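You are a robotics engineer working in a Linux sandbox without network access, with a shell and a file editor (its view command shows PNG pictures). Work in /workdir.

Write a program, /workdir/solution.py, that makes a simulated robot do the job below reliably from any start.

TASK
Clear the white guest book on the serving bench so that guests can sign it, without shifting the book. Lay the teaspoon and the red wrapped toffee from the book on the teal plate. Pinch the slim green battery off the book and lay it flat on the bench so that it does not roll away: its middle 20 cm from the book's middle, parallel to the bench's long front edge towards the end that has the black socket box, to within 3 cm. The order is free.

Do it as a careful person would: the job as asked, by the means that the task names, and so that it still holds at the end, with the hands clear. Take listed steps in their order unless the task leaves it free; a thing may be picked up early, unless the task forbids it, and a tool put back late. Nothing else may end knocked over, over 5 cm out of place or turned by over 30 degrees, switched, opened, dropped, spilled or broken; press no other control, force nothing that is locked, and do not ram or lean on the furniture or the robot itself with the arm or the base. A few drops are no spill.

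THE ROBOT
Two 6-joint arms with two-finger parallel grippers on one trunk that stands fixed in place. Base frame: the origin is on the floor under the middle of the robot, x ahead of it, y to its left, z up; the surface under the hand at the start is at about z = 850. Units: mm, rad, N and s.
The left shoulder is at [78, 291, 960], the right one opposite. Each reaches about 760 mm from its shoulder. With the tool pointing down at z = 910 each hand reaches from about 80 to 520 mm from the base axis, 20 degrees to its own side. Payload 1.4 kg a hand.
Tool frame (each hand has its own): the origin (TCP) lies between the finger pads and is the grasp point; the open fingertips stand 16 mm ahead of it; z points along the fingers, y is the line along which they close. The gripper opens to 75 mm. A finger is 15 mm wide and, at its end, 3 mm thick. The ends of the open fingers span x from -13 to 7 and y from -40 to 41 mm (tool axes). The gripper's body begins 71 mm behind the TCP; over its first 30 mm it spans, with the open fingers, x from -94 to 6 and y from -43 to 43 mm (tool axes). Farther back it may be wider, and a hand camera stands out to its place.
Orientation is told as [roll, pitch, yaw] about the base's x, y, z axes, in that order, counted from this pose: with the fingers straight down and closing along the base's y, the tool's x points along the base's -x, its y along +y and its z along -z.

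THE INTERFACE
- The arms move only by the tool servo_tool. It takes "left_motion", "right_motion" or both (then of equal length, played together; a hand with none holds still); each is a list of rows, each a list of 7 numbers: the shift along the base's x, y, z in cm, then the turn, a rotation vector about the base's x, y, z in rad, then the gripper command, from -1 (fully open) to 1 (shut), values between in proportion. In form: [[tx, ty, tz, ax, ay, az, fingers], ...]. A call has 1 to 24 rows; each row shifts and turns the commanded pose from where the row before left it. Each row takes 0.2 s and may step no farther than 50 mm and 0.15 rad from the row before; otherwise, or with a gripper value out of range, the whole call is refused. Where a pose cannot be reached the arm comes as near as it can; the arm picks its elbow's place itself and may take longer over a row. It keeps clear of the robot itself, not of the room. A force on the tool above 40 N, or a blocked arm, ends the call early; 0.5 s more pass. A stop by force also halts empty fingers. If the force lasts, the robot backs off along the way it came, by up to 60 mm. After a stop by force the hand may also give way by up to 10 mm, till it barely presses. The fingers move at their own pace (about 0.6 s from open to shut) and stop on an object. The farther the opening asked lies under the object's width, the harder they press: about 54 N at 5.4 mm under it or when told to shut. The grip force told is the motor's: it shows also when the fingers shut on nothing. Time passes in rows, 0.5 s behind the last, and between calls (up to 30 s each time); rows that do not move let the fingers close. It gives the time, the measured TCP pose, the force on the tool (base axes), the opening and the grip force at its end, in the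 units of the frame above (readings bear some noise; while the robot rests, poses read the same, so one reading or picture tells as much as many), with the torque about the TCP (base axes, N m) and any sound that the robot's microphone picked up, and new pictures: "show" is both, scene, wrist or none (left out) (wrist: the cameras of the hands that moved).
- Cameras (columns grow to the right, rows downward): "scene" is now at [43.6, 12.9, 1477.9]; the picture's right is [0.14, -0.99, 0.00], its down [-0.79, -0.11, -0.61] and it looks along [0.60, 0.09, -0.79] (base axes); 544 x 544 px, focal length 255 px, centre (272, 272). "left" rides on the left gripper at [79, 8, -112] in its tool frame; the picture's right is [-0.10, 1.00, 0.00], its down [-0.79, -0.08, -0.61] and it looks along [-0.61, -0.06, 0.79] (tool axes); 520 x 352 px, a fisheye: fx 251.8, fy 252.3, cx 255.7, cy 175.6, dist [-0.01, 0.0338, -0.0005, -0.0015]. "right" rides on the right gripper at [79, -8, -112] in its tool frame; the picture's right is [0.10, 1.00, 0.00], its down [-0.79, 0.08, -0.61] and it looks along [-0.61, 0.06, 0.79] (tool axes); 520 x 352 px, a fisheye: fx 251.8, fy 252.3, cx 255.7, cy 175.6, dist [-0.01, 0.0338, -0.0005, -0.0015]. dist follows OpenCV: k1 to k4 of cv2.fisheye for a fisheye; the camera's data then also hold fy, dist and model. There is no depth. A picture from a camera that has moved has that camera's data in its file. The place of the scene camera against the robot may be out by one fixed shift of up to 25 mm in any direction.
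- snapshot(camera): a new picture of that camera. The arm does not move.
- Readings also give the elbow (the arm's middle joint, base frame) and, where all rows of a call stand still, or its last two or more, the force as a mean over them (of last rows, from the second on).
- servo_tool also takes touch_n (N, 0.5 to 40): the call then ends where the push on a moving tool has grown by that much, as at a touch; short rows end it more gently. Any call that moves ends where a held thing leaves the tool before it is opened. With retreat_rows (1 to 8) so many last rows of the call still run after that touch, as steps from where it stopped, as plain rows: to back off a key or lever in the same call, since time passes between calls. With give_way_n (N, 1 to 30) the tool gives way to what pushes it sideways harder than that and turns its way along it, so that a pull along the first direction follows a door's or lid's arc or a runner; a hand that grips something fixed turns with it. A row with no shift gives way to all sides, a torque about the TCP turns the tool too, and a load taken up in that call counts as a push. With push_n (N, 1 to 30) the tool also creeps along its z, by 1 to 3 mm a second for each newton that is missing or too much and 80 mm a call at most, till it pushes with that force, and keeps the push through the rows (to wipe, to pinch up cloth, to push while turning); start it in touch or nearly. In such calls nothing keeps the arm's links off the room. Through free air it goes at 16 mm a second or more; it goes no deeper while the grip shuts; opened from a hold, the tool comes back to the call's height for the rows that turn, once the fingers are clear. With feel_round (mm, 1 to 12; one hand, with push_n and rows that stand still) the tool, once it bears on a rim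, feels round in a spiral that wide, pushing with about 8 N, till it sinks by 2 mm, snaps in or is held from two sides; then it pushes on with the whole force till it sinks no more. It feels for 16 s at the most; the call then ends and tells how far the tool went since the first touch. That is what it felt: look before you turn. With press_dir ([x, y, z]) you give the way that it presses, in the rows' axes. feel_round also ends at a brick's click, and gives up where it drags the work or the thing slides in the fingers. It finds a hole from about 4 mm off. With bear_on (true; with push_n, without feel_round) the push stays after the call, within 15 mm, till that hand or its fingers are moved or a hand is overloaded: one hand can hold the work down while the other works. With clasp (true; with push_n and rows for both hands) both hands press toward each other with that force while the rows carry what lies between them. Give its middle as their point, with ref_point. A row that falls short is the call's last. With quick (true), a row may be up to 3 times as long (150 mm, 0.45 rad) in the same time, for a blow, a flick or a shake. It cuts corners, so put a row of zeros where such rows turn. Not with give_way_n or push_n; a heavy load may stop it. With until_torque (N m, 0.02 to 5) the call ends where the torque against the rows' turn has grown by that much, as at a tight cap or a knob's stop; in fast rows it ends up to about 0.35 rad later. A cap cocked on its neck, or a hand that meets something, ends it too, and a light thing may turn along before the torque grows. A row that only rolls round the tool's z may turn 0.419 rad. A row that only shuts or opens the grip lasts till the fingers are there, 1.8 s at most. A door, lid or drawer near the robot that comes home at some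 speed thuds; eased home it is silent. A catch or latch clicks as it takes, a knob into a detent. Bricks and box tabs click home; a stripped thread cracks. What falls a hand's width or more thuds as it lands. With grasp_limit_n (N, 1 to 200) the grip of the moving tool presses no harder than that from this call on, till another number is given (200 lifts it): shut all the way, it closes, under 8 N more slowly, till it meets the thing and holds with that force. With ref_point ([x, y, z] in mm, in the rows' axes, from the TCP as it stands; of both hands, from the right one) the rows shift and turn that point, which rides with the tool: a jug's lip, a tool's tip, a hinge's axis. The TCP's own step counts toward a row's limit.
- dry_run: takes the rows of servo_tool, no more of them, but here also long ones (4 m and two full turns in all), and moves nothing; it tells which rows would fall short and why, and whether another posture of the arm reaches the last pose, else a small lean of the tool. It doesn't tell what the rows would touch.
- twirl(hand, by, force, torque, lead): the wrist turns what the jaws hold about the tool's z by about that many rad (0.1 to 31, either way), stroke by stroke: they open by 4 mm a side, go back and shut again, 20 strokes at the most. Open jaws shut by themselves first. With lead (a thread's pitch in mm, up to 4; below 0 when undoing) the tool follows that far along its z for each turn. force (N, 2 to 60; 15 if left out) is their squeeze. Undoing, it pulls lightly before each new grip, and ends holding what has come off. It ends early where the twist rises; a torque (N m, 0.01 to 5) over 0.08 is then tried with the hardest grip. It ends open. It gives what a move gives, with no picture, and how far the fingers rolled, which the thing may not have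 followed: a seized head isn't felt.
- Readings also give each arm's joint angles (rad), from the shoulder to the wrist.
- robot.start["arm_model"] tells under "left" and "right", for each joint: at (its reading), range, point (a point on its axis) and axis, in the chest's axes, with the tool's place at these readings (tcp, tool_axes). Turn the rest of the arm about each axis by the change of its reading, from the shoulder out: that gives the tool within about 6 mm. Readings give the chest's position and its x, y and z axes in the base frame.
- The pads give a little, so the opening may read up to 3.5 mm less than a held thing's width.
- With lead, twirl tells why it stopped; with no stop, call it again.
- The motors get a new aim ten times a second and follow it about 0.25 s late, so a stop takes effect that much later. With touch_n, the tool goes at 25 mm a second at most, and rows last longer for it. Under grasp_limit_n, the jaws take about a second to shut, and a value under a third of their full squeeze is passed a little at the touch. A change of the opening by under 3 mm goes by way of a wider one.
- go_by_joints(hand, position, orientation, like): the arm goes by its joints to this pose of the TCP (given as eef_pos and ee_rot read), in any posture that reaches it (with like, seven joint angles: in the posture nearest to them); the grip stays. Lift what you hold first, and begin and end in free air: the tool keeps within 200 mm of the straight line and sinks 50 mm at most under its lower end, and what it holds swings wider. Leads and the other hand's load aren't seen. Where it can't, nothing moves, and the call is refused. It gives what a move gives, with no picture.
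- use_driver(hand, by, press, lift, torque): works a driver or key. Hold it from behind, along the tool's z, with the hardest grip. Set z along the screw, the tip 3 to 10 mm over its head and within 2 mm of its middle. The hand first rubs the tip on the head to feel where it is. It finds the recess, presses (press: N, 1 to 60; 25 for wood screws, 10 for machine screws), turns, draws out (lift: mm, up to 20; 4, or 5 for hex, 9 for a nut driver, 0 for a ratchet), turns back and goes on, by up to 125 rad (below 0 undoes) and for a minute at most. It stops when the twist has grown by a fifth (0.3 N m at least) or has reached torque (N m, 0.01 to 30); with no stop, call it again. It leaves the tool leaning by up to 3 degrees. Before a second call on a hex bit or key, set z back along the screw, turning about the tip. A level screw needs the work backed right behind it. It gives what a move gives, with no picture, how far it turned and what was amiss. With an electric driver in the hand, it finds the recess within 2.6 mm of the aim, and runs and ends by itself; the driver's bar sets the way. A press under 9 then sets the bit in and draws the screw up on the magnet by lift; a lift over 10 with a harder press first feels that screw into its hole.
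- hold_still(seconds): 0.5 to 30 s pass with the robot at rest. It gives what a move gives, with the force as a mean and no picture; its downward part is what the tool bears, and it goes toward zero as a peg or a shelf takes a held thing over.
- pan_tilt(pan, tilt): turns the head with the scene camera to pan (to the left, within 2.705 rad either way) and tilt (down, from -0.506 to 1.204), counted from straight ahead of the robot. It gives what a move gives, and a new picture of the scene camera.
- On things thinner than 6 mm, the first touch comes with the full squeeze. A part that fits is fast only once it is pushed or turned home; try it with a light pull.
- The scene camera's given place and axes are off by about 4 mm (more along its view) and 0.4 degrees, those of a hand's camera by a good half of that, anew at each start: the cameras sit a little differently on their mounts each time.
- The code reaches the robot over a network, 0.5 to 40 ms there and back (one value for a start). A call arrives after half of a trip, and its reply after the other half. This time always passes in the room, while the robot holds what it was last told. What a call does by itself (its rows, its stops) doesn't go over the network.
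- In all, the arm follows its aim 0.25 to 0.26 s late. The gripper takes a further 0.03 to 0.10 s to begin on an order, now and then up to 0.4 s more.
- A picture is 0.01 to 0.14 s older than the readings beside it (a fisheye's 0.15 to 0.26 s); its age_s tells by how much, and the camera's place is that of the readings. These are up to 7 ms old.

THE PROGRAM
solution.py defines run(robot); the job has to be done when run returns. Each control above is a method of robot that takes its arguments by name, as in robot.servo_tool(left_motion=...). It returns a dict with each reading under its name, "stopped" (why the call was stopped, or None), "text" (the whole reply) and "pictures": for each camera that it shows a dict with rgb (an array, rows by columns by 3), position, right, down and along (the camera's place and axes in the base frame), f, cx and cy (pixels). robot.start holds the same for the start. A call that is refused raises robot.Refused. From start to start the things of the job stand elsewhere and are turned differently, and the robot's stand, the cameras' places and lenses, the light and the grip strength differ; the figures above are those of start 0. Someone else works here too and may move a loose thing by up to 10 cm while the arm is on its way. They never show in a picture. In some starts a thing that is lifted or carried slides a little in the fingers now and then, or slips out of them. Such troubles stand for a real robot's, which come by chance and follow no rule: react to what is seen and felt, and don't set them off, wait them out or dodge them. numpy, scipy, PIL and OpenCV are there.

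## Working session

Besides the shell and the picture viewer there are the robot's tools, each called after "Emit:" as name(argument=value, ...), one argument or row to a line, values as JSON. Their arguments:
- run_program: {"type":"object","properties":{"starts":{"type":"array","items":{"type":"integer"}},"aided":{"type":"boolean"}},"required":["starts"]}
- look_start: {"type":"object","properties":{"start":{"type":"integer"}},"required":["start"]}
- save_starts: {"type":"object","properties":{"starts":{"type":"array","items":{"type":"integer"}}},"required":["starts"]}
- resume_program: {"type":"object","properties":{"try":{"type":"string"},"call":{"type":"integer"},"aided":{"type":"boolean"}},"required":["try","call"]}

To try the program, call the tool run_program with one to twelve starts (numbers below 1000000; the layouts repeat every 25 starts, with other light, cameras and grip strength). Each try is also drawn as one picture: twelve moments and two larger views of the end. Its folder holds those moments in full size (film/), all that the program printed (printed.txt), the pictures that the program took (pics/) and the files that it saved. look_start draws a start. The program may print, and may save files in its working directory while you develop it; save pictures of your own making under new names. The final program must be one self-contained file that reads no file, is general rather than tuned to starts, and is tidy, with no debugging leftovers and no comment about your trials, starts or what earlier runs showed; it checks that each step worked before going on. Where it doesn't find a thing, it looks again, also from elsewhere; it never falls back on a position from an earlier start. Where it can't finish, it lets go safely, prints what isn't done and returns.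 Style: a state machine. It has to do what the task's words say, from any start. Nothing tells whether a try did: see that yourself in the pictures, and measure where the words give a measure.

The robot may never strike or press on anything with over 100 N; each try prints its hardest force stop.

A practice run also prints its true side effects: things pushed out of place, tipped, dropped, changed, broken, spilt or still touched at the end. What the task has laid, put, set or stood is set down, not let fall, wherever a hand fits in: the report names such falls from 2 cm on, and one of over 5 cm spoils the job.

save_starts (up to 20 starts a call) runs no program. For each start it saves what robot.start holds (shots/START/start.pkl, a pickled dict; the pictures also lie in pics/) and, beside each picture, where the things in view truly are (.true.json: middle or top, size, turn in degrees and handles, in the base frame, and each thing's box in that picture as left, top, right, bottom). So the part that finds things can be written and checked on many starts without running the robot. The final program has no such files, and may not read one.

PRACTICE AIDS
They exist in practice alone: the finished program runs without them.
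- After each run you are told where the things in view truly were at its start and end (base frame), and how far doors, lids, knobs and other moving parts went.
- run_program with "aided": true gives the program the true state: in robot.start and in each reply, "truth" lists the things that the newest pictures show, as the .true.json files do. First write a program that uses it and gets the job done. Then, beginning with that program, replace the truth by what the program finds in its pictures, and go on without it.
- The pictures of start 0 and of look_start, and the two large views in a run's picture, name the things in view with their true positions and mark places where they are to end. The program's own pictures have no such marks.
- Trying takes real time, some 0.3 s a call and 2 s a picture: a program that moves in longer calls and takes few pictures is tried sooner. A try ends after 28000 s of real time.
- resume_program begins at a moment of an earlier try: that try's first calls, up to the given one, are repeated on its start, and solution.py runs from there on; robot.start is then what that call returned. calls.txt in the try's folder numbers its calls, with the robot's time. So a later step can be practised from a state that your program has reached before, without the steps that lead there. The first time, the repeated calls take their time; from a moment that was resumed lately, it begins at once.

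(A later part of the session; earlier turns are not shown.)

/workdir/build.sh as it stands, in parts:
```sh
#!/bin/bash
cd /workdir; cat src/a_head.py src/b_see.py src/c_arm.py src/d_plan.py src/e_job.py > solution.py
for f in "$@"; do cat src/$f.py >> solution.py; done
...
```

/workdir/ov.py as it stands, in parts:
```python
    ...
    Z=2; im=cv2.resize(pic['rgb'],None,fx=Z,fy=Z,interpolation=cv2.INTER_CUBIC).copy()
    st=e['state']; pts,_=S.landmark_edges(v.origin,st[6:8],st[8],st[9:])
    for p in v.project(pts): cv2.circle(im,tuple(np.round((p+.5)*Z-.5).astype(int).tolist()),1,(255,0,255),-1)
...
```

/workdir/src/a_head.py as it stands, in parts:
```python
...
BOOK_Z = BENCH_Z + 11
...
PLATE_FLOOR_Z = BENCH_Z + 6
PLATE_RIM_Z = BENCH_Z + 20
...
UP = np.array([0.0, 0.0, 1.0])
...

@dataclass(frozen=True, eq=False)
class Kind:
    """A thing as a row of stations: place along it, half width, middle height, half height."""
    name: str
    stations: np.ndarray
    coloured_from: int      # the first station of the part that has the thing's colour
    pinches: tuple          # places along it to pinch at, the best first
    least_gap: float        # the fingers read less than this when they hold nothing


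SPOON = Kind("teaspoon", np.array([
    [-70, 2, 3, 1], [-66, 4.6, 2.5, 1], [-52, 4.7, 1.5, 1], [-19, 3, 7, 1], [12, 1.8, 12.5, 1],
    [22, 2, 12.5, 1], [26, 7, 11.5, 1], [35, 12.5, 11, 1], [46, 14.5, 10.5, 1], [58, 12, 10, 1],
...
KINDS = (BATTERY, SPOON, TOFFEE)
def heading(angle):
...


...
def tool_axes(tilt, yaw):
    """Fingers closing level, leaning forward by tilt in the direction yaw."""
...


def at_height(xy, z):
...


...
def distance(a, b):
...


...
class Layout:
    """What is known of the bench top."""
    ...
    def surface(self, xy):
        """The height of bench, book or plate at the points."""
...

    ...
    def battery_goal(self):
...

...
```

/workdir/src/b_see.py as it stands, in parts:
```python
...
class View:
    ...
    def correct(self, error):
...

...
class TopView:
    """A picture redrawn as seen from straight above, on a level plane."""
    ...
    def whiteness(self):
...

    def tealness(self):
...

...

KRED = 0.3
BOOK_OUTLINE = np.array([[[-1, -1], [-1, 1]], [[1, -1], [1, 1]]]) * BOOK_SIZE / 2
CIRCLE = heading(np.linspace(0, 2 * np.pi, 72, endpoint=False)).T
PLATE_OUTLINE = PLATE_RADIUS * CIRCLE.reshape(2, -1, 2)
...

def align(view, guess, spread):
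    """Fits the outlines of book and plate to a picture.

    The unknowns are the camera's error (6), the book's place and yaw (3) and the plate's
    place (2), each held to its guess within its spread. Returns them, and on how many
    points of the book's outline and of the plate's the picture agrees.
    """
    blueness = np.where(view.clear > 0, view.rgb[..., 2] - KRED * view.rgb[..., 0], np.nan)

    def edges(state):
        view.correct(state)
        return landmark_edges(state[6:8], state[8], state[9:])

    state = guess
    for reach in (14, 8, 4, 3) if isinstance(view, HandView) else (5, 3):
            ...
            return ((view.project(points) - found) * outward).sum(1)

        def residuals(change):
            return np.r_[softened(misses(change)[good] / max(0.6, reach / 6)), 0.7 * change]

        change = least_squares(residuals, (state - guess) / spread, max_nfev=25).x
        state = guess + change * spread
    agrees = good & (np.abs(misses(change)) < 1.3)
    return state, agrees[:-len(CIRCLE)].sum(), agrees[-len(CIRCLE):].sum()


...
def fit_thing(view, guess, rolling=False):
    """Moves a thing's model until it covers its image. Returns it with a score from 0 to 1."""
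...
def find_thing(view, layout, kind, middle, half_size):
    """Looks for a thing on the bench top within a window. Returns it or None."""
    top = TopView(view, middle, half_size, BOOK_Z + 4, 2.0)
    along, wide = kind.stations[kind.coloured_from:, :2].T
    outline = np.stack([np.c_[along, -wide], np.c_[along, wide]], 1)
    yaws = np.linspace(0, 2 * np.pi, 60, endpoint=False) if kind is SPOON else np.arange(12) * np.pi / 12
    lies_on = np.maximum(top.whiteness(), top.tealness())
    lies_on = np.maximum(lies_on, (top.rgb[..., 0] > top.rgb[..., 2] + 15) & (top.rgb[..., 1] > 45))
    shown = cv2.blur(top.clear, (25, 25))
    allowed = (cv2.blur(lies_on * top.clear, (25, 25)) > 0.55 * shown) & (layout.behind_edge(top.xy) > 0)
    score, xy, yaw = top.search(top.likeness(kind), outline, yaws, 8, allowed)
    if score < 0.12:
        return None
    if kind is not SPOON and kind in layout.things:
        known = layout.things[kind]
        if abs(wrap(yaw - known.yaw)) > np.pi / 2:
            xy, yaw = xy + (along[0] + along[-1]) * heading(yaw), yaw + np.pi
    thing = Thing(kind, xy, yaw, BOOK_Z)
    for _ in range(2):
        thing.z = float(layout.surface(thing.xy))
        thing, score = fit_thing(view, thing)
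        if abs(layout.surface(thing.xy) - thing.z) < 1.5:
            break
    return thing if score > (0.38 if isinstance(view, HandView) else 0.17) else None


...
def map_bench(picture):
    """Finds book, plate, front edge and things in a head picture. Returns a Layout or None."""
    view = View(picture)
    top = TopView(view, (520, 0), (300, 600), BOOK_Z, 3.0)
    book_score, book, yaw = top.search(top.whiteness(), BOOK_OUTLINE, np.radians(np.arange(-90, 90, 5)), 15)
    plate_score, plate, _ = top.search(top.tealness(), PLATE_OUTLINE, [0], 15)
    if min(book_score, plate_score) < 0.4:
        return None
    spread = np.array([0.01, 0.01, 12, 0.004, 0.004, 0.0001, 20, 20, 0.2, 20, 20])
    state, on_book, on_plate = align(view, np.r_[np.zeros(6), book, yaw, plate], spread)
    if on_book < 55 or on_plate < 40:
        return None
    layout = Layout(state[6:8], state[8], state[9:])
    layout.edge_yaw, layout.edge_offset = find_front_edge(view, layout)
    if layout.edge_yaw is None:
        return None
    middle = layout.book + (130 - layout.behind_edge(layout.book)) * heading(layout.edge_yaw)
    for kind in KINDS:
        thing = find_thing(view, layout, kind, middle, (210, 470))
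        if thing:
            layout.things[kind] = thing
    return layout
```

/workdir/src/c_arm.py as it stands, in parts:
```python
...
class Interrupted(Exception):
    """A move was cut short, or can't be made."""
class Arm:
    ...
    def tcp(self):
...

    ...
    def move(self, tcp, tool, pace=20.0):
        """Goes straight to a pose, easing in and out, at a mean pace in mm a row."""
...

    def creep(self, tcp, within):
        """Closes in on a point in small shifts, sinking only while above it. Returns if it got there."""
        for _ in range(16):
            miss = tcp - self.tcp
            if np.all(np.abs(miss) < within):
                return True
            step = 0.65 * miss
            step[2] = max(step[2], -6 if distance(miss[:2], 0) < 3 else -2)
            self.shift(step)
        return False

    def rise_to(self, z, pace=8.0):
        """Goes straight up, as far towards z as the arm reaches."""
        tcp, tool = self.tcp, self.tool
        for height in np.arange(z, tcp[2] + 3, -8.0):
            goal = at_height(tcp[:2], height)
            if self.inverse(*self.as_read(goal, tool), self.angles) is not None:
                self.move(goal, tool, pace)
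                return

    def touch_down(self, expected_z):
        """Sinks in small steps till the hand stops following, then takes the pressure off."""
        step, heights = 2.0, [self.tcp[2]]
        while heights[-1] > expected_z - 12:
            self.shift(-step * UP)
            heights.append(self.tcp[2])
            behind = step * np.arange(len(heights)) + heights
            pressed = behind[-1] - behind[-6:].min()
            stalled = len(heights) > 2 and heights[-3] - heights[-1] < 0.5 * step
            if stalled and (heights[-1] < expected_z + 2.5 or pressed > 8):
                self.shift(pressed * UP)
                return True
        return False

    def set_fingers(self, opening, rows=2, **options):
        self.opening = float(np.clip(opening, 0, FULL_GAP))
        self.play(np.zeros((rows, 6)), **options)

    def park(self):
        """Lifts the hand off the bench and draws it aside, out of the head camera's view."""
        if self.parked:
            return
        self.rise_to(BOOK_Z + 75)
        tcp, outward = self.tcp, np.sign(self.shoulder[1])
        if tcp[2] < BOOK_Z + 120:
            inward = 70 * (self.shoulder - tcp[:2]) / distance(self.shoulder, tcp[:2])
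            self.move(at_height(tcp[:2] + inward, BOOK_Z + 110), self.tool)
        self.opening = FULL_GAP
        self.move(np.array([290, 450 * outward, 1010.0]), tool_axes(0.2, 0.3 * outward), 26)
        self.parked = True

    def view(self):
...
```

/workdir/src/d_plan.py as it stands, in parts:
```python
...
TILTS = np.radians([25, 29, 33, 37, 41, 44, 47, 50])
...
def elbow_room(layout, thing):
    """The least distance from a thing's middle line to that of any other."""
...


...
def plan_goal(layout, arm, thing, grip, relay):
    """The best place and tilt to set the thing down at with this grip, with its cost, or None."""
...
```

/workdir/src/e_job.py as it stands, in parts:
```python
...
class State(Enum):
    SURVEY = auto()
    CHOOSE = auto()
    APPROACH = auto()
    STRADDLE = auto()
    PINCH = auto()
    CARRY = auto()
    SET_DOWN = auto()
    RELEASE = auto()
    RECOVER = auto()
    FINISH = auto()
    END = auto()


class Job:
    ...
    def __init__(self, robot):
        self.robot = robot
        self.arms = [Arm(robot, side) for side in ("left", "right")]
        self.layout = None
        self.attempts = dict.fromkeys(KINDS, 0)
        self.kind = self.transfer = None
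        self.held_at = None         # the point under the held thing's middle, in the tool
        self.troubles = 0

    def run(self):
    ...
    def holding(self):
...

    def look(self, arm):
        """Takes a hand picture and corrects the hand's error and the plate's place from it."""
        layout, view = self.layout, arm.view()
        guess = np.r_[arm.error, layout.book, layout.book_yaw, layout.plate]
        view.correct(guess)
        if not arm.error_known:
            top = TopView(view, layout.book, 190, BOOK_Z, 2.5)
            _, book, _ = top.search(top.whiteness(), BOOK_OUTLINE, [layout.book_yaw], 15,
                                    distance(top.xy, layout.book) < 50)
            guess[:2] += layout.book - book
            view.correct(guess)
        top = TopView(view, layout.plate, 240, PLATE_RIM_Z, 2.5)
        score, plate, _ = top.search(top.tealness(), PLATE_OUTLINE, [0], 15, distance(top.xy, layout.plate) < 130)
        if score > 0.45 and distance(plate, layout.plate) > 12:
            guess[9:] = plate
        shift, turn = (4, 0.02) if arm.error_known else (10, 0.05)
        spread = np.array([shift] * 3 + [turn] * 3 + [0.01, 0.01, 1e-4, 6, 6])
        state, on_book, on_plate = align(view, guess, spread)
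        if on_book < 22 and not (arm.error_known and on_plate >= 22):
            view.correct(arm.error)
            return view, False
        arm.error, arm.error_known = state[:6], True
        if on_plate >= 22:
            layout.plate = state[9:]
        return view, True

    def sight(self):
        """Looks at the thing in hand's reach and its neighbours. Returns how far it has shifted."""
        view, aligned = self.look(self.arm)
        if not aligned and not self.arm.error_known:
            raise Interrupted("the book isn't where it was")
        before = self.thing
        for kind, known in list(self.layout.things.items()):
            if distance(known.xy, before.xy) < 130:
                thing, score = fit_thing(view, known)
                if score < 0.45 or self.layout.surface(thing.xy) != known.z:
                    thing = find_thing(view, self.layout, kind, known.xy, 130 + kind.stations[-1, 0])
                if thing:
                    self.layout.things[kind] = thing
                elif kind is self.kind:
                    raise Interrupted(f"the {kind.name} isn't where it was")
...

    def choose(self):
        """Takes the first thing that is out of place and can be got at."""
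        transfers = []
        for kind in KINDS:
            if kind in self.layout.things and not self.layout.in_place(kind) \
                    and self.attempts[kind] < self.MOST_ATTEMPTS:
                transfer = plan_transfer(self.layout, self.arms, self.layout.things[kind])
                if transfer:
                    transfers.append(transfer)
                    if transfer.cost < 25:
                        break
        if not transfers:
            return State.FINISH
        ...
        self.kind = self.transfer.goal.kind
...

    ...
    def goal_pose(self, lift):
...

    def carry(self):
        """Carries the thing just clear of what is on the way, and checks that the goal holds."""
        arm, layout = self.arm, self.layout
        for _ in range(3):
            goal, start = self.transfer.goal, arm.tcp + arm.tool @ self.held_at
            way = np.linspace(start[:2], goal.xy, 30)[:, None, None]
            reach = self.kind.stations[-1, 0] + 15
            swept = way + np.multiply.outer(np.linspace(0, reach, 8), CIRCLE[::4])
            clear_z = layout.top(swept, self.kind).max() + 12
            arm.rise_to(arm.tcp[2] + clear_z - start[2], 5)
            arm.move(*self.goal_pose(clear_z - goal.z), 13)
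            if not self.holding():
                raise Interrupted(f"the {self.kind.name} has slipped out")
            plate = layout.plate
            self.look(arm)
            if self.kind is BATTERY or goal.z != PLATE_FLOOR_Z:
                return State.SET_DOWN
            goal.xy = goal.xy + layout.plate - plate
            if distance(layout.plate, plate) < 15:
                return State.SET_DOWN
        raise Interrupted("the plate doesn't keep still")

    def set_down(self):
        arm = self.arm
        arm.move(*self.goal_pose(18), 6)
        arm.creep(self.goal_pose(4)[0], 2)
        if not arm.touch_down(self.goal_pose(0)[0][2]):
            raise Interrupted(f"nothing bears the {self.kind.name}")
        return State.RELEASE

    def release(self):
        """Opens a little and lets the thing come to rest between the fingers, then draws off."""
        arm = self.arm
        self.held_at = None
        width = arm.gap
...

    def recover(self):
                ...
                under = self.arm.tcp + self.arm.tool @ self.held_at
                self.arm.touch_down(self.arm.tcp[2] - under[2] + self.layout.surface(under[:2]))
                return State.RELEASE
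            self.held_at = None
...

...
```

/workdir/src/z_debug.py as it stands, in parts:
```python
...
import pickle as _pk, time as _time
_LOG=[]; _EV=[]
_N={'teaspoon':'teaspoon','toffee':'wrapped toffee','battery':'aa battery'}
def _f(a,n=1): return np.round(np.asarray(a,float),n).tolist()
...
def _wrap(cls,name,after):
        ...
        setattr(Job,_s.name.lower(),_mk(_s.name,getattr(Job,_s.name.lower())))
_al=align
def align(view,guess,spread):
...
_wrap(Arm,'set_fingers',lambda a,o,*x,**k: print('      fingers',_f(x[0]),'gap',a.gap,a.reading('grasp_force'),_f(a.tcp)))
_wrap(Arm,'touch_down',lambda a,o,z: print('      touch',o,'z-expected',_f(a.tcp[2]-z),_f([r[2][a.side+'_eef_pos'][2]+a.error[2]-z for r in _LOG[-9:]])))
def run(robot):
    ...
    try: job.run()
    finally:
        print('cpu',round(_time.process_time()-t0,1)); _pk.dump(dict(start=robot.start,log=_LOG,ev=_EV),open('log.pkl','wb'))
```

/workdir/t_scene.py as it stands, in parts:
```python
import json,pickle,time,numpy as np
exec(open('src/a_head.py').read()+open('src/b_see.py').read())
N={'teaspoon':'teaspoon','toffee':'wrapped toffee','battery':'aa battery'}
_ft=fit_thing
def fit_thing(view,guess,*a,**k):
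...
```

```bash
cd /workdir; python3 - <<'E'
p='src/b_see.py'; s=open(p).read()
s=s.replace("KRED = 0.3\n","KRED = 0.1\n")
s=s.replace("(0.38 if isinstance(view, HandView) else 0.17)","(0.3 if isinstance(view, HandView) else 0.17)")
open(p,'w').write(s)

p='src/c_arm.py'; s=open(p).read()
a=s.index("    def creep("); b=s.index("    def rise_to(")
s=s[:a]+'''    def creep(self, tcp, within):
        """Closes in on a point in small shifts, sinking only while above it. Backs off if blocked."""
        commanded = self.tcp
        for _ in range(16):
            miss = tcp - self.tcp
            if np.all(np.abs(miss) < within):
                return
            if distance(commanded, self.tcp) > 16:
                self.shift(self.tcp - commanded)
                raise Interrupted("something is in the fingers' way")
            step = 0.65 * miss
            step[2] = max(step[2], -6 if distance(miss[:2], 0) < 3 else -2)
            self.shift(step)
            commanded = commanded + step

'''+s[b:]
a=s.index("    def touch_down("); b=s.index("    def set_fingers(")
s=s[:a]+'''    def touch_down(self, tcp):
        """Sinks towards a point till the hand stops following, then takes the pressure off."""
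        sunk, heights = [0.0], [self.tcp[2]]
        while heights[-1] > tcp[2] - 14 and len(heights) < 60:
            miss = tcp - self.tcp
            steer = np.clip(0.5 * miss[:2], -1.5, 1.5) * (miss[2] < -6)
            step = 3.5 if miss[2] < -9 else 2.0
            self.shift(at_height(steer, -step))
            sunk.append(sunk[-1] + step)
            heights.append(self.tcp[2])
            behind = np.add(sunk, heights)
            pressed = behind[-1] - behind[-8:].min()
            stalled = len(heights) > 2 and heights[-3] - heights[-1] < 1
            if stalled and (heights[-1] < tcp[2] + 2.5 or pressed > 12):
                self.shift(min(pressed, behind[-1] - behind[-3] + 6) * UP)
                return True
        return False

'''+s[b:]
s=s.replace("""        self.parked = True
""","""        self.parked, self.error_known = True, False
""")
open(p,'w').write(s)

p='src/e_job.py'; s=open(p).read()
a=s.index("    def look("); b=s.index("    def choose(")
s=s[:a]+'''    def look(self, arm):
        """Takes a hand picture and corrects the hand's error and the plate's place from it."""
        layout, view = self.layout, arm.view()
        guess = np.r_[arm.error, layout.book, layout.book_yaw, layout.plate]
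        shift, turn, trial_turns = 4, 0.02, np.zeros((1, 3))
        if not arm.error_known:
            shift, turn, trial_turns = 10, 0.05, 0.06 * np.vstack([trial_turns, np.eye(3), -np.eye(3)])
            view.correct(guess)
            top = TopView(view, layout.book, 190, BOOK_Z, 2.5)
            score, book, _ = top.search(top.whiteness(), BOOK_OUTLINE, [layout.book_yaw], 15,
                                        distance(top.xy, layout.book) < 50)
            guess[:2] += (layout.book - book) * (score > 0.45)
        spread = np.array([shift] * 3 + [turn] * 3 + [0.01, 0.01, 1e-4, 6, 6])
        fit = max((align(view, guess + np.pad(trial, (3, 5)), spread) for trial in trial_turns), key=Fit.support)
        if fit.on_plate < 25:
            view.correct(fit.state)
            top = TopView(view, layout.plate, 240, PLATE_RIM_Z, 2.5)
            score, plate, _ = top.search(top.tealness(), PLATE_OUTLINE, [0], 15,
                                         distance(top.xy, layout.plate) < 130)
            if score > 0.45:
                fit = max(fit, align(view, np.r_[fit.state[:9], plate], spread), key=Fit.support)
        if fit.on_book >= 22 or (arm.error_known and fit.on_plate >= 22):
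            arm.error, arm.error_known = fit.state[:6], True
            if fit.on_plate >= 22:
                layout.plate = fit.state[9:]
        view.correct(arm.error)
        return view

    def track(self, view, spot, kinds):
        """Updates the things near a spot from a hand's view. Returns the kinds that are gone."""
        gone = []
        for kind, known in list(self.layout.things.items()):
            if kind in kinds and distance(known.xy, spot) < 130:
                thing, score = fit_thing(view, known)
                if score < 0.35 or self.layout.surface(thing.xy) != known.z:
                    thing = find_thing(view, self.layout, kind, known.xy, 130 + kind.stations[-1, 0])
                if thing:
                    self.layout.things[kind] = thing
                else:
                    gone.append(kind)
        return gone

    def sight(self):
        """Looks at the thing to be pinched and its neighbours. Returns how far it has shifted."""
        before, view = self.thing, self.look(self.arm)
        if not self.arm.error_known:
            raise Interrupted("the book isn't where it was")
        if self.kind in self.track(view, before.xy, KINDS):
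            self.phantoms.append(before)
            raise Interrupted(f"the {self.kind.name} isn't where it was")
        return distance(self.thing.xy, before.xy)

    def missing(self):
        return [kind for kind in KINDS if kind not in self.layout.things]

    def survey(self):
        """With both hands out of the way, maps the bench; turns the head for what is missing."""
        for arm in self.arms:
            arm.park()
        self.layout = None
        for pan, tilt in self.HEAD_POSES:
            layout = map_bench(self.robot.pan_tilt(pan=pan, tilt=tilt)["pictures"]["scene"])
            if layout is None:
                continue
            self.layout, seen = self.layout or layout, layout.things
            layout.things = {}
            for kind in set(seen) & set(self.missing()):
                thing = replace(seen[kind], xy=seen[kind].xy + self.layout.book - layout.book)
                if not any(ghost.kind is kind and distance(ghost.xy, thing.xy) < 10 for ghost in self.phantoms):
                    self.layout.things[kind] = thing
            if not self.missing():
                return State.CHOOSE
        return State.SEARCH if self.layout else State.FINISH

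    def search(self):
        """Looks from close by, with the hand cameras, for things that the head doesn't show."""
        layout = self.layout
        for spot in (layout.book, layout.plate, layout.battery_goal()):
            arm = min(self.arms, key=lambda arm: distance(arm.shoulder, spot))
            outward = np.arctan2(*(spot - arm.shoulder)[::-1])
            arm.move(at_height(spot - 40 * heading(outward), BOOK_Z + 100), tool_axes(TILTS[2], outward))
            view = self.look(arm)
            for kind in self.missing():
                thing = find_thing(view, layout, kind, spot, 200)
                if thing:
                    layout.things[kind] = thing
            arm.park()
            if not self.missing():
                break
        return State.CHOOSE

'''+s[b:]
s=s.replace("    SURVEY = auto()\n","    SURVEY = auto()\n    SEARCH = auto()\n")
s=s.replace("""        self.troubles = 0
""","""        self.phantoms = []          # things that the head showed where a hand then found none
        self.troubles = 0
""",1)
a=s.index("    def carry("); b=s.index("    def release(")
s=s[:a]+'''    def carry(self):
        """Carries the thing just clear of what is on the way, and checks that the goal holds."""
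        arm, layout, transfer = self.arm, self.layout, self.transfer
        for _ in range(3):
            goal, start = transfer.goal, arm.tcp + arm.tool @ self.held_at
            way = np.linspace(start[:2], goal.xy, 30)[:, None, None]
            reach = self.kind.stations[-1, 0] + 15
            swept = way + np.multiply.outer(np.linspace(0, reach, 8), CIRCLE[::4])
            clear_z = layout.top(swept, self.kind).max() + 14
            arm.rise_to(arm.tcp[2] + clear_z - start[2], 5)
            arm.move(*self.goal_pose(clear_z - goal.z), 13)
            if not self.holding():
                raise Interrupted(f"the {self.kind.name} has slipped out")
            plate = layout.plate
            self.track(self.look(arm), goal.xy, set(KINDS) - {self.kind})
            if goal.z == PLATE_FLOOR_Z:
                goal.xy = goal.xy + layout.plate - plate
            if elbow_room(layout, goal) < 21 or layout.surface(goal.xy) != goal.z:
                plan = plan_goal(layout, arm, goal, transfer.grip, False) \\
                    or plan_goal(layout, arm, goal, transfer.grip, True)
                if plan is None:
                    break
                transfer.goal, transfer.goal_tilt, _ = plan
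            if distance(self.goal_pose(0)[0][:2], arm.tcp[:2]) < 20:
                return State.SET_DOWN
        raise Interrupted(f"the place for the {self.kind.name} isn't free")

    def set_down(self):
        self.arm.move(*self.goal_pose(17), 6)
        if not self.arm.touch_down(self.goal_pose(0)[0]):
            raise Interrupted(f"nothing bears the {self.kind.name}")
        return State.RELEASE

'''+s[b:]
s=s.replace("""                self.arm.touch_down(self.arm.tcp[2] - under[2] + self.layout.surface(under[:2]))
""","""                self.arm.touch_down(self.arm.tcp + (self.layout.surface(under[:2]) - under[2]) * UP)
""")
open(p,'w').write(s)

p='src/b_see.py'; s=open(p).read()
s=s.replace('''def align(view, guess, spread):''','''@dataclass
class Fit:
    """What align found, and on how many points of each outline the picture agrees."""
    state: np.ndarray
    on_book: int
    on_plate: int

    def support(self):
        return self.on_book + self.on_plate


def align(view, guess, spread):''')
s=s.replace('''    place (2), each held to its guess within its spread. Returns them, and on how many
    points of the book's outline and of the plate's the picture agrees.
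''','''    place (2), each held to its guess within its spread.
''')
s=s.replace("    return state, agrees[:-len(CIRCLE)].sum(), agrees[-len(CIRCLE):].sum()","    return Fit(state, agrees[:-len(CIRCLE)].sum(), agrees[-len(CIRCLE):].sum())")
s=s.replace('''    state, on_book, on_plate = align(view, np.r_[np.zeros(6), book, yaw, plate], spread)
    if on_book < 55 or on_plate < 40:
        return None
    layout = Layout(state[6:8], state[8], state[9:])
''','''    fit = align(view, np.r_[np.zeros(6), book, yaw, plate], spread)
    if fit.on_book < 55 or fit.on_plate < 40:
        return None
    layout = Layout(fit.state[6:8], fit.state[8], fit.state[9:])
''')
open(p,'w').write(s)

p='src/z_debug.py'; s=open(p).read()
a=s.index("_al=align"); b=s.index("_ft=fit_thing")
s=s[:a]+'''_al=align; _FITS=[]
def align(view,guess,spread):
    out=_al(view,guess,spread); _FITS.append((out,guess,spread)); return out
def _look(j,view,arm):
    out,guess,spread=max(_FITS,key=lambda f:f[0].support()); L=j.layout; s=np.r_[arm.error,L.book,L.book_yaw,L.plate]
    _EV.append(dict(n=len(_LOG),state=s,guess=guess,spread=spread,origin=view.origin,axes=view.axes,things={k.name:(t.xy,t.yaw,t.z) for k,t in L.things.items()},edge=(L.edge_yaw,L.edge_offset)))
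    print('    look',len(_LOG),_f(s[:3]),_f(np.degrees(s[3:6])),'plate',_f(s[9:]-s[6:8]),int(out.on_book),int(out.on_plate),[int(f[0].support()) for f in _FITS] if len(_FITS)>1 else ''); _FITS.clear()
_wrap(Job,'look',_look)
_wrap(Job,'survey',lambda j,o:_FITS.clear())
'''+s[b:]
s=s.replace("_f(a.tcp[2]-z),_f([r[2][a.side+'_eef_pos'][2]+a.error[2]-z for r in _LOG[-9:]])","_f(a.tcp-z),_f([r[2][a.side+'_eef_pos'][2]+a.error[2]-z[2] for r in _LOG[-9:] if a.side+'_eef_pos' in r[2]])")
s=s.replace("""    finally:
        print('cpu',round(_time.process_time()-t0,1)); _pk.dump(dict(start=robot.start,log=_LOG,ev=_EV),open('log.pkl','wb'))""","""    finally:
        print('cpu',round(_time.process_time()-t0,1)); _pk.dump(dict(start=robot.start,log=_LOG,ev=_EV),open('log.pkl','wb'))
        open('trace.txt','w').write('\\n'.join(_OUT)+'\\n')""")
s=s.replace("_LOG=[]; _EV=[]\n","""_LOG=[]; _EV=[]; _OUT=[]; _print=print
def print(*a):
    x=' '.join(map(str,a)); _OUT.append(x)
    if not x.startswith((' ','[','cpu')) or '!!' in x: _print(x[:200])
""")
open(p,'w').write(s)
E
sed -i 's/pts,_=S.landmark_edges(v.origin,/pts,_,_=S.landmark_edges(/' ov.py
sed -i 's/^N={/_ft=None\nN={/' t_scene.py; ./build.sh z_debug; python3 t_scene.py | grep -v None | cut -c1-150 | head -12
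```

```text
1259 solution.py
1 1.3s [ -3. -14.] 0.3 pl [-4.  1.] edge 0.5 -144 bat [0. 0.] -6 0.58 tea [-1.  1.] 0 0.70 tof [-1. -0.] -1 0.57
2 1.3s [13. 10.] 0.1 pl [-3. -1.] edge 0.5 -142 bat [1. 1.] -0 0.44 tea [-2.  0.] 0 0.64 tof [-3.  0.] 2 0.45
3 1.4s [10. 10.] 0.3 pl [-3. -0.] edge 0.5 -142 bat [ 1. -0.] 0 0.54 tea [-2.  0.] -0 0.61 tof [-2. -0.] 3 0.56
4 1.3s [-10. -14.] -0.4 pl [-1. -1.] edge 0.0 -142 bat [-1.  0.] -1 0.49 tea [-2.  0.] -0 0.61 tof [-2.  0.] 1 0.43
5 1.4s [ 4. 13.] 0.1 pl [-3. -0.] edge 0.5 -142 bat [ 2. -0.] -0 0.46 tea [-1. -0.] 0 0.65 tof [-1. -0.] -2 0.45
7 1.3s [12. 16.] 0.5 pl [-5. -1.] edge 0.5 -143 bat [1. 0.] -4 0.52 tea [-1.  0.] 0 0.71 tof [-1. -0.] 1 0.56
8 1.6s [ -1. -14.] 0.1 pl [-2.  0.] edge 0.5 -143 bat [ 44. 154.] -19 0.18 tea [-1.  0.] -0 0.64 tof [-0. -0.] -2 0.54
9 1.2s [ 6. -1.] -0.1 pl [-1. -1.] edge 0.0 -143 bat [-1.  0.] -5 0.36 tea [-2. -0.] 0 0.63 tof [-1.  0.] -174 0.33
10 1.3s [14. -8.] 0.6 pl [-5. -0.] edge 0.5 -143 bat [ 1. -0.] -0 0.44 tea [-2.  0.] 0 0.67 tof [-2. -0.] 1 0.38
16 1.4s [  1. -14.] 0.1 pl [-2.  0.] edge 0.0 -142 bat [ 3. -1.] -0 0.46 tea [-1.  0.] -0 0.72 tof [ 0. -0.] 176 0.41
17 1.3s [14. -3.] -0.3 pl [ 0. -1.] edge 0.0 -142 bat [0. 1.] -4 0.35 tea [-2. -0.] -0 0.58 tof [-2.  0.] -172 0.39
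18 1.2s [19. -9.] -0.4 pl [-1.  1.] edge 0.0 -142 bat [-1. -1.] 1 0.57 tea [-0.  0.] -0 0.67 tof [-2.  0.] -3 0.59
```

Emit:
run_program(
  starts=[2,3,4,5,6,7],
  aided=true,
)

```text
start 2: the program ran to its end; ended at 162 s after 120 calls; force stops 0; side effects: none; picture: runs/016_start2/film.png
truly, at the start (base frame, mm): teaspoon middle [532.0, 49.0, 868.0], turned 0.0 degrees; side plate middle [471.0, 235.0, 860.0], turned 165.0 degrees; wrapped toffee middle [532.0, -6.0, 867.0], turned 0.0 degrees; aa battery middle [532.0, -81.0, 868.0], turned 0.0 degrees; serving bench left end top [510.0, 0.0, 850.0], turned 0.0 degrees; kitchen scale tare button middle [674.0, 290.0, 869.0], slid to -0.0 (shut 0.0, open 2.0); guest book middle [532.0, -21.0, 855.0], turned 0.0 degrees; tea bag middle [675.0, -440.0, 853.0]; top serving bench drawer middle [657.0, -300.0, 660.0], slid to 0.0 (shut 0.0, open 638.0); tea bag middle [665.0, -515.0, 853.0]; kitchen scale middle [760.0, 345.0, 859.0], turned -90.0 degrees; white lantern door middle [802.0, 170.0, 942.0], turned to 0.0 degrees (shut 0.0, open 120.0); mug middle [730.0, -590.0, 897.0], turned -110.0 degrees; left serving bench door middle [391.0, 193.0, 450.0], turned to 0.0 degrees (shut 0.0, open 108.0)
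truly, at the end (base frame, mm): teaspoon middle [479.0, 235.0, 863.0], turned -1.0 degrees; side plate middle [471.0, 235.0, 860.0], turned 165.0 degrees; wrapped toffee middle [473.0, 189.0, 862.0], turned 0.0 degrees; aa battery middle [536.0, -225.0, 857.0], turned 0.0 degrees; serving bench left end top [510.0, 0.0, 850.0], turned 0.0 degrees; tea bag middle [665.0, -515.0, 853.0]; tea bag middle [675.0, -440.0, 853.0]
truly, parts that move: kitchen scale tare button slides from 0 (shut) to 2 (open) mm: -0 at the start, -0 to -0 on the way, -0 at the end; top serving bench drawer slides from 0 (shut) to 638 (open) mm: 0 at the start, 0 to 0 on the way, 0 at the end; white lantern door turns from 0 (shut) to 120 (open) degrees: 0 at the start, 0 to 0 on the way, 0 at the end; left serving bench door turns from 0 (shut) to 108 (open) degrees: 0 at the start, 0 to 0 on the way, 0 at the end; white lantern carry ring turns from 0 (shut) to 95 (open) degrees: 0 at the start, 0 to 0 on the way, 0 at the end
Done: the book is clear and all things are in place.

start 3: the program ran to its end; ended at 428 s after 231 calls; force stops 0; side effects: none; picture: runs/016_start3/film.png
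truly, at the start (base frame, mm): teaspoon middle [525.0, 132.0, 868.0], turned 0.0 degrees; side plate middle [466.0, 300.0, 860.0], turned 89.0 degrees; wrapped toffee middle [525.0, 77.0, 867.0], turned 0.0 degrees; aa battery middle [525.0, 2.0, 868.0], turned 0.0 degrees; serving bench left end top [510.0, 50.0, 850.0], turned 0.0 degrees; tea bag middle [675.0, -390.0, 853.0]; tea bag middle [665.0, -465.0, 853.0]; top serving bench drawer middle [657.0, -250.0, 660.0], slid to 0.0 (shut 0.0, open 638.0); guest book middle [525.0, 62.0, 855.0], turned 0.0 degrees; mug middle [730.0, -540.0, 897.0], turned -110.0 degrees; milk jug middle [830.0, -380.0, 900.0], turned -100.0 degrees
truly, at the end (base frame, mm): teaspoon middle [474.0, 301.0, 863.0], turned -1.0 degrees; side plate middle [466.0, 300.0, 860.0], turned 89.0 degrees; wrapped toffee middle [466.0, 255.0, 862.0], turned 1.0 degrees; aa battery middle [565.0, 31.0, 868.0], turned 13.0 degrees; serving bench left end top [510.0, 50.0, 850.0], turned 0.0 degrees; tea bag middle [665.0, -465.0, 853.0]; kitchen scale tare button middle [674.0, 340.0, 869.0], slid to -0.0 (shut 0.0, open 2.0); tea bag middle [675.0, -390.0, 853.0]
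truly, parts that move: top serving bench drawer slides from 0 (shut) to 638 (open) mm: 0 at the start, 0 to 0 on the way, 0 at the end; kitchen scale tare button slides from 0 (shut) to 2 (open) mm: -0 at the start, -0 to -0 on the way, -0 at the end; white lantern door turns from 0 (shut) to 120 (open) degrees: 0 at the start, 0 to 0 on the way, 0 at the end; white lantern carry ring turns from 0 (shut) to 95 (open) degrees: 0 at the start, 0 to 0 on the way, 0 at the end; left serving bench door turns from 0 (shut) to 108 (open) degrees: 0 at the start, 0 to 0 on the way, 0 at the end
straddle: the battery isn't where it was
straddle: the battery isn't where it was
straddle: the battery isn't where it was
straddle: the battery isn't where it was
straddle: the battery isn't where it was
straddle: the battery isn't where it was
Not done: battery

start 4: the program ran to its end; ended at 229 s after 165 calls; force stops 0; side effects: none; picture: runs/016_start4/film.png
truly, at the start (base frame, mm): teaspoon middle [541.0, -8.0, 868.0], turned 0.0 degrees; side plate middle [488.0, 197.0, 860.0], turned 145.0 degrees; wrapped toffee middle [541.0, -63.0, 867.0], turned 0.0 degrees; aa battery middle [541.0, -138.0, 868.0], turned 0.0 degrees; serving bench left end top [510.0, -50.0, 850.0], turned 0.0 degrees; guest book middle [541.0, -78.0, 855.0], turned 0.0 degrees
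truly, at the end (base frame, mm): teaspoon middle [484.0, 198.0, 864.0], turned -2.0 degrees; side plate middle [488.0, 197.0, 860.0], turned 145.0 degrees; wrapped toffee middle [490.0, 150.0, 862.0], turned -1.0 degrees; aa battery middle [544.0, -277.0, 857.0], turned 4.0 degrees; serving bench left end top [510.0, -50.0, 850.0], turned 0.0 degrees; tea bag middle [675.0, -490.0, 853.0]; tea bag middle [665.0, -565.0, 853.0]; kitchen scale tare button middle [674.0, 240.0, 869.0], slid to -0.0 (shut 0.0, open 2.0)
truly, parts that move: top serving bench drawer slides from 0 (shut) to 638 (open) mm: 0 at the start, 0 to 0 on the way, 0 at the end; white lantern door turns from 0 (shut) to 120 (open) degrees: 0 at the start, 0 to 0 on the way, 0 at the end; kitchen scale tare button slides from 0 (shut) to 2 (open) mm: -0 at the start, -0 to -0 on the way, -0 at the end; white lantern carry ring turns from 0 (shut) to 95 (open) degrees: 0 at the start, 0 to 0 on the way, 0 at the end; left serving bench door turns from 0 (shut) to 108 (open) degrees: 0 at the start, 0 to 0 on the way, 0 at the end
   !! 82.2 ["left joints allow a turn about the tool's z of: [2.269, -1.92]", 'stopped in row 16 (left hand): the held thing left the tool; the commanded pose is now the measured one']
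carry: stopped in row 16 (left hand): the held thing left the tool; the commanded pose is now the measured one
pinch: the teaspoon isn't where it was
Done: the book is clear and all things are in place.

start 5: the program ran to its end; ended at 209 s after 163 calls; force stops 0; side effects: none; picture: runs/016_start5/film.png
truly, at the start (base frame, mm): teaspoon middle [589.0, 25.0, 868.0], turned 0.0 degrees; side plate middle [540.0, 186.0, 860.0], turned 94.0 degrees; wrapped toffee middle [589.0, -30.0, 867.0], turned 0.0 degrees; aa battery middle [589.0, -105.0, 868.0], turned 0.0 degrees; serving bench left end top [560.0, -50.0, 850.0], turned 0.0 degrees; guest book middle [589.0, -45.0, 855.0], turned 0.0 degrees; kitchen scale tare button middle [724.0, 240.0, 869.0], slid to -0.0 (shut 0.0, open 2.0); tea bag middle [725.0, -490.0, 853.0]; top serving bench drawer middle [707.0, -350.0, 660.0], slid to 0.0 (shut 0.0, open 638.0); tea bag middle [715.0, -565.0, 853.0]; kitchen scale middle [810.0, 295.0, 859.0], turned -90.0 degrees
truly, at the end (base frame, mm): teaspoon middle [551.0, 185.0, 864.0], turned 1.0 degrees; side plate middle [540.0, 186.0, 860.0], turned 94.0 degrees; wrapped toffee middle [548.0, 139.0, 862.0], turned 1.0 degrees; aa battery middle [589.0, -245.0, 857.0], turned 0.0 degrees; serving bench left end top [560.0, -50.0, 850.0], turned 0.0 degrees
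truly, parts that move: kitchen scale tare button slides from 0 (shut) to 2 (open) mm: -0 at the start, -0 to -0 on the way, -0 at the end; top serving bench drawer slides from 0 (shut) to 638 (open) mm: 0 at the start, 0 to 0 on the way, 0 at the end; white lantern door turns from 0 (shut) to 120 (open) degrees: 0 at the start, 0 to 0 on the way, 0 at the end; white lantern carry ring turns from 0 (shut) to 95 (open) degrees: 0 at the start, 0 to 0 on the way, 0 at the end; left serving bench door turns from 0 (shut) to 108 (open) degrees: 0 at the start, 0 to 0 on the way, 0 at the end
Done: the book is clear and all things are in place.

start 6: the program ran to its end; ended at 424 s after 217 calls; force stops 0; side effects: none; picture: runs/016_start6/film.png
truly, at the start (base frame, mm): teaspoon middle [579.0, 129.0, 868.0], turned 0.0 degrees; side plate middle [531.0, 302.0, 860.0], turned -74.0 degrees; wrapped toffee middle [579.0, 74.0, 867.0], turned 0.0 degrees; aa battery middle [579.0, -1.0, 868.0], turned 0.0 degrees; serving bench left end top [560.0, 50.0, 850.0], turned 0.0 degrees; tea bag middle [725.0, -390.0, 853.0]; tea bag middle [715.0, -465.0, 853.0]; guest book middle [579.0, 59.0, 855.0], turned 0.0 degrees; top serving bench drawer middle [707.0, -250.0, 660.0], slid to 0.0 (shut 0.0, open 638.0); mug middle [780.0, -540.0, 897.0], turned -110.0 degrees
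truly, at the end (base frame, mm): teaspoon middle [538.0, 302.0, 863.0], turned -1.0 degrees; side plate middle [531.0, 301.0, 860.0], turned -73.0 degrees; wrapped toffee middle [531.0, 255.0, 862.0], turned 0.0 degrees; aa battery middle [579.0, 1.0, 868.0], turned 0.0 degrees; serving bench left end top [560.0, 50.0, 850.0], turned 0.0 degrees; tea bag middle [715.0, -465.0, 853.0]
truly, parts that move: top serving bench drawer slides from 0 (shut) to 638 (open) mm: 0 at the start, 0 to 0 on the way, 0 at the end; white lantern door turns from 0 (shut) to 120 (open) degrees: 0 at the start, 0 to 0 on the way, 0 at the end; kitchen scale tare button slides from 0 (shut) to 2 (open) mm: -0 at the start, -0 to -0 on the way, -0 at the end; white lantern carry ring turns from 0 (shut) to 95 (open) degrees: 0 at the start, 0 to 0 on the way, 0 at the end; left serving bench door turns from 0 (shut) to 108 (open) degrees: 0 at the start, 0 to 0 on the way, 0 at the end
straddle: the battery isn't where it was
straddle: the battery isn't where it was
straddle: the battery isn't where it was
straddle: the battery isn't where it was
straddle: the battery isn't where it was
straddle: the battery isn't where it was
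Not done: battery

start 7: the program ran to its end; ended at 227 s after 157 calls; force stops 0; side effects: none; picture: runs/016_start7/film.png
truly, at the start (base frame, mm): teaspoon middle [534.0, 60.0, 868.0], turned 0.0 degrees; side plate middle [475.0, 250.0, 860.0], turned -84.0 degrees; wrapped toffee middle [534.0, 5.0, 867.0], turned 0.0 degrees; aa battery middle [534.0, -70.0, 868.0], turned 0.0 degrees; serving bench left end top [510.0, 0.0, 850.0], turned 0.0 degrees; guest book middle [534.0, -10.0, 855.0], turned 0.0 degrees
truly, at the end (base frame, mm): teaspoon middle [479.0, 249.0, 863.0], turned -15.0 degrees; side plate middle [475.0, 250.0, 860.0], turned -84.0 degrees; wrapped toffee middle [500.0, 290.0, 862.0], turned -1.0 degrees; aa battery middle [538.0, -211.0, 857.0], turned 1.0 degrees; serving bench left end top [510.0, 0.0, 850.0], turned 0.0 degrees; tea bag middle [665.0, -515.0, 853.0]; tea bag middle [675.0, -440.0, 853.0]
truly, parts that move: white lantern door turns from 0 (shut) to 120 (open) degrees: 0 at the start, 0 to 0 on the way, 0 at the end; top serving bench drawer slides from 0 (shut) to 638 (open) mm: 0 at the start, 0 to 0 on the way, 0 at the end; white lantern carry ring turns from 0 (shut) to 95 (open) degrees: 0 at the start, 0 to 0 on the way, 0 at the end; kitchen scale tare button slides from 0 (shut) to 2 (open) mm: -0 at the start, -0 to -0 on the way, -0 at the end; left serving bench door turns from 0 (shut) to 108 (open) degrees: 0 at the start, 0 to 0 on the way, 0 at the end
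   !! 87.3 ["left joints allow a turn about the tool's z of: [2.618, -1.571]", 'stopped in row 6 (left hand): the held thing left the tool; the commanded pose is now the measured one']
carry: stopped in row 6 (left hand): the held thing left the tool; the commanded pose is now the measured one
   !! 125.0 ["left joints allow a turn about the tool's z of: [2.443, -1.571]", 'stopped in row 1 (left hand): the held thing left the tool; the commanded pose is now the measured one']
carry: stopped in row 1 (left hand): the held thing left the tool; the commanded pose is now the measured one
Done: the book is clear and all things are in place.
```

```bash
cd /workdir; ls runs/016_start3; for k in 3 6; do grep -v shift runs/016_start$k/trace.txt | cut -c1-200 | sed -n 6,24p; done
```

```text
calls.txt
film
film.png
log.pkl
pics
printed.txt
solution.py
trace.txt
    survey book [535.3, 71.9] edge 0.5 157.4 tea [523.3, 132.3] -0.1 z861 s0.00 (true [525.0, 132.0, 868.0] 0 tilt 0) | bat [524.8, 1.6] -0.2 z861 s0.00 (true [525.0, 2.0, 868.0] 0 tilt 0) | tof [522.
[8.2 #5] CHOOSE
    plan battery right along 0 aside 0 yaw 0.0 open 36.4 tilt [33.0, 33.0] goal [537.0, -128.1] -0.2 cost 6.6
[8.2 #5] APPROACH
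      move [480.0, -22.0, 955.0] err [-0.2, -1.1, -0.1] [0.2, 0.2, -0.1] elbow 1.16
      move [530.0, 12.0, 920.0] err [0.3, 0.6, 0.7] [0.1, -0.1, -0.1] elbow 0.69
    look 8 [12.3, 7.6, -1.4] [-2.3, 0.9, 2.5] plate [-62.3, 237.8] 60 18 [78, 64, 78, 78, 78, 77, 78]
    sight tea [523.3, 132.3] -0.1 z861 s0.00 (true [525.0, 132.0, 868.0] 0 tilt 0) | bat [582.6, 36.0] 21.6 z861 s0.67 (true [565.0, 31.0, 868.0] 13 tilt 7) | tof [525.0, 77.5] 1.3 z861 s0.82 (true [5
      move [587.0, 44.0, 919.0] err [-1.4, -1.6, -1.5] [-0.4, 0.4, -0.1] elbow 0.81
    look 10 [11.9, 8.6, -2.1] [-2.8, 0.5, 2.0] plate [-59.1, 237.4] 46 29 
    sight tea [523.3, 132.3] -0.1 z861 s0.00 (true [525.0, 132.0, 868.0] 0 tilt 0) | bat [567.1, 31.4] 14.5 z861 s0.50 (true [565.0, 31.0, 868.0] 13 tilt 7) | tof [525.8, 77.6] 0.0 z861 s0.81 (true [5
    plan battery right along 0 aside 0 yaw 0.0 open 36.4 tilt [37.0, 37.0] goal [537.0, -128.1] 14.5 cost 8.3
[22.9 #10] STRADDLE
      move [572.0, 40.0, 903.0] err [0.9, 0.2, 0.9] [0.2, 0.1, 0.2] elbow 0.77
    look 12 [15.1, 5.4, -2.9] [-2.5, 0.9, 2.0] plate [-58.2, 237.9] 52 24 
    sight tea [513.8, 128.0] -1.9 z861 s0.33 (true [525.0, 132.0, 868.0] 0 tilt 0) | bat [568.4, 31.5] 15.2 z861 s0.36 (true [565.0, 31.0, 868.0] 13 tilt 7) | tof [526.5, 77.0] -0.4 z861 s0.82 (true [
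      creep None err [-0.3, 0.0, -0.6]
    look 23 [12.9, 5.7, -2.1] [-2.6, 0.5, 2.2] plate [-60.7, 238.2] 44 25 
straddle: the battery isn't where it was
    survey book [572.5, 59.4] edge 0.5 160.5 tea [576.3, 128.7] 0.4 z861 s0.00 (true [579.0, 129.0, 868.0] 0 tilt 0) | bat [579.6, -1.3] 0.8 z861 s0.00 (true [579.0, -1.0, 868.0] 0 tilt 0) | tof [579.
[9.2 #5] CHOOSE
    plan battery right along 0 aside 0 yaw 0.0 open 36.4 tilt [37.0, 37.0] goal [574.3, -140.6] 0.8 cost 8.2
[9.2 #5] APPROACH
      move [516.0, -32.0, 954.0] err [-1.1, -1.1, 1.0] [0.2, 0.4, 0.0] elbow 1.12
      move [567.0, -1.0, 919.0] err [-0.3, -0.2, 1.5] [0.3, -0.0, -0.1] elbow 0.62
    look 8 [-3.8, 2.1, -6.6] [-2.1, 0.5, 1.1] plate [-50.4, 242.4] 69 22 [91, 74, 91, 91, 91, 86, 87]
    sight tea [576.3, 128.7] 0.4 z861 s0.00 (true [579.0, 129.0, 868.0] 0 tilt 0) | bat [581.6, -1.2] 2.9 z861 s0.40 (true [579.0, -1.0, 868.0] 0 tilt 0) | tof [578.9, 74.4] 2.6 z861 s0.80 (true [579.
    plan battery right along 0 aside 0 yaw 0.0 open 36.4 tilt [37.0, 37.0] goal [574.3, -140.6] 2.9 cost 8.1
[19.1 #8] STRADDLE
      move [569.0, -1.0, 903.0] err [-0.9, -0.3, -2.4] [-0.5, 0.5, -0.1] elbow 0.72
    look 10 [-6.4, -0.3, -1.3] [-2.2, 0.6, 1.0] plate [-50.4, 242.5] 66 22 
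    sight tea [576.3, 128.7] 0.4 z861 s0.00 (true [579.0, 129.0, 868.0] 0 tilt 0) | bat [589.6, -3.1] 0.6 z861 s0.33 (true [579.0, -1.0, 868.0] 0 tilt 0) | tof [578.9, 74.4] 1.4 z861 s0.80 (true [579.
[23.4 #10] APPROACH
      move [577.0, -3.0, 919.0] err [0.5, 0.8, -2.1] [0.1, -0.1, 0.2] elbow 0.46
    look 12 [-5.1, -0.6, -1.2] [-2.0, 0.9, 1.0] plate [-50.4, 242.5] 62 18 
    sight tea [576.3, 128.7] 0.4 z861 s0.00 (true [579.0, 129.0, 868.0] 0 tilt 0) | bat [580.6, -0.9] -0.3 z861 s0.42 (true [579.0, -1.0, 868.0] 0 tilt 0) | tof [580.4, 74.2] 0.3 z861 s0.83 (true [579
    plan battery right along 0 aside 0 yaw 0.0 open 36.4 tilt [37.0, 37.0] goal [574.3, -140.6] -0.3 cost 8.2
[25.6 #12] STRADDLE
```

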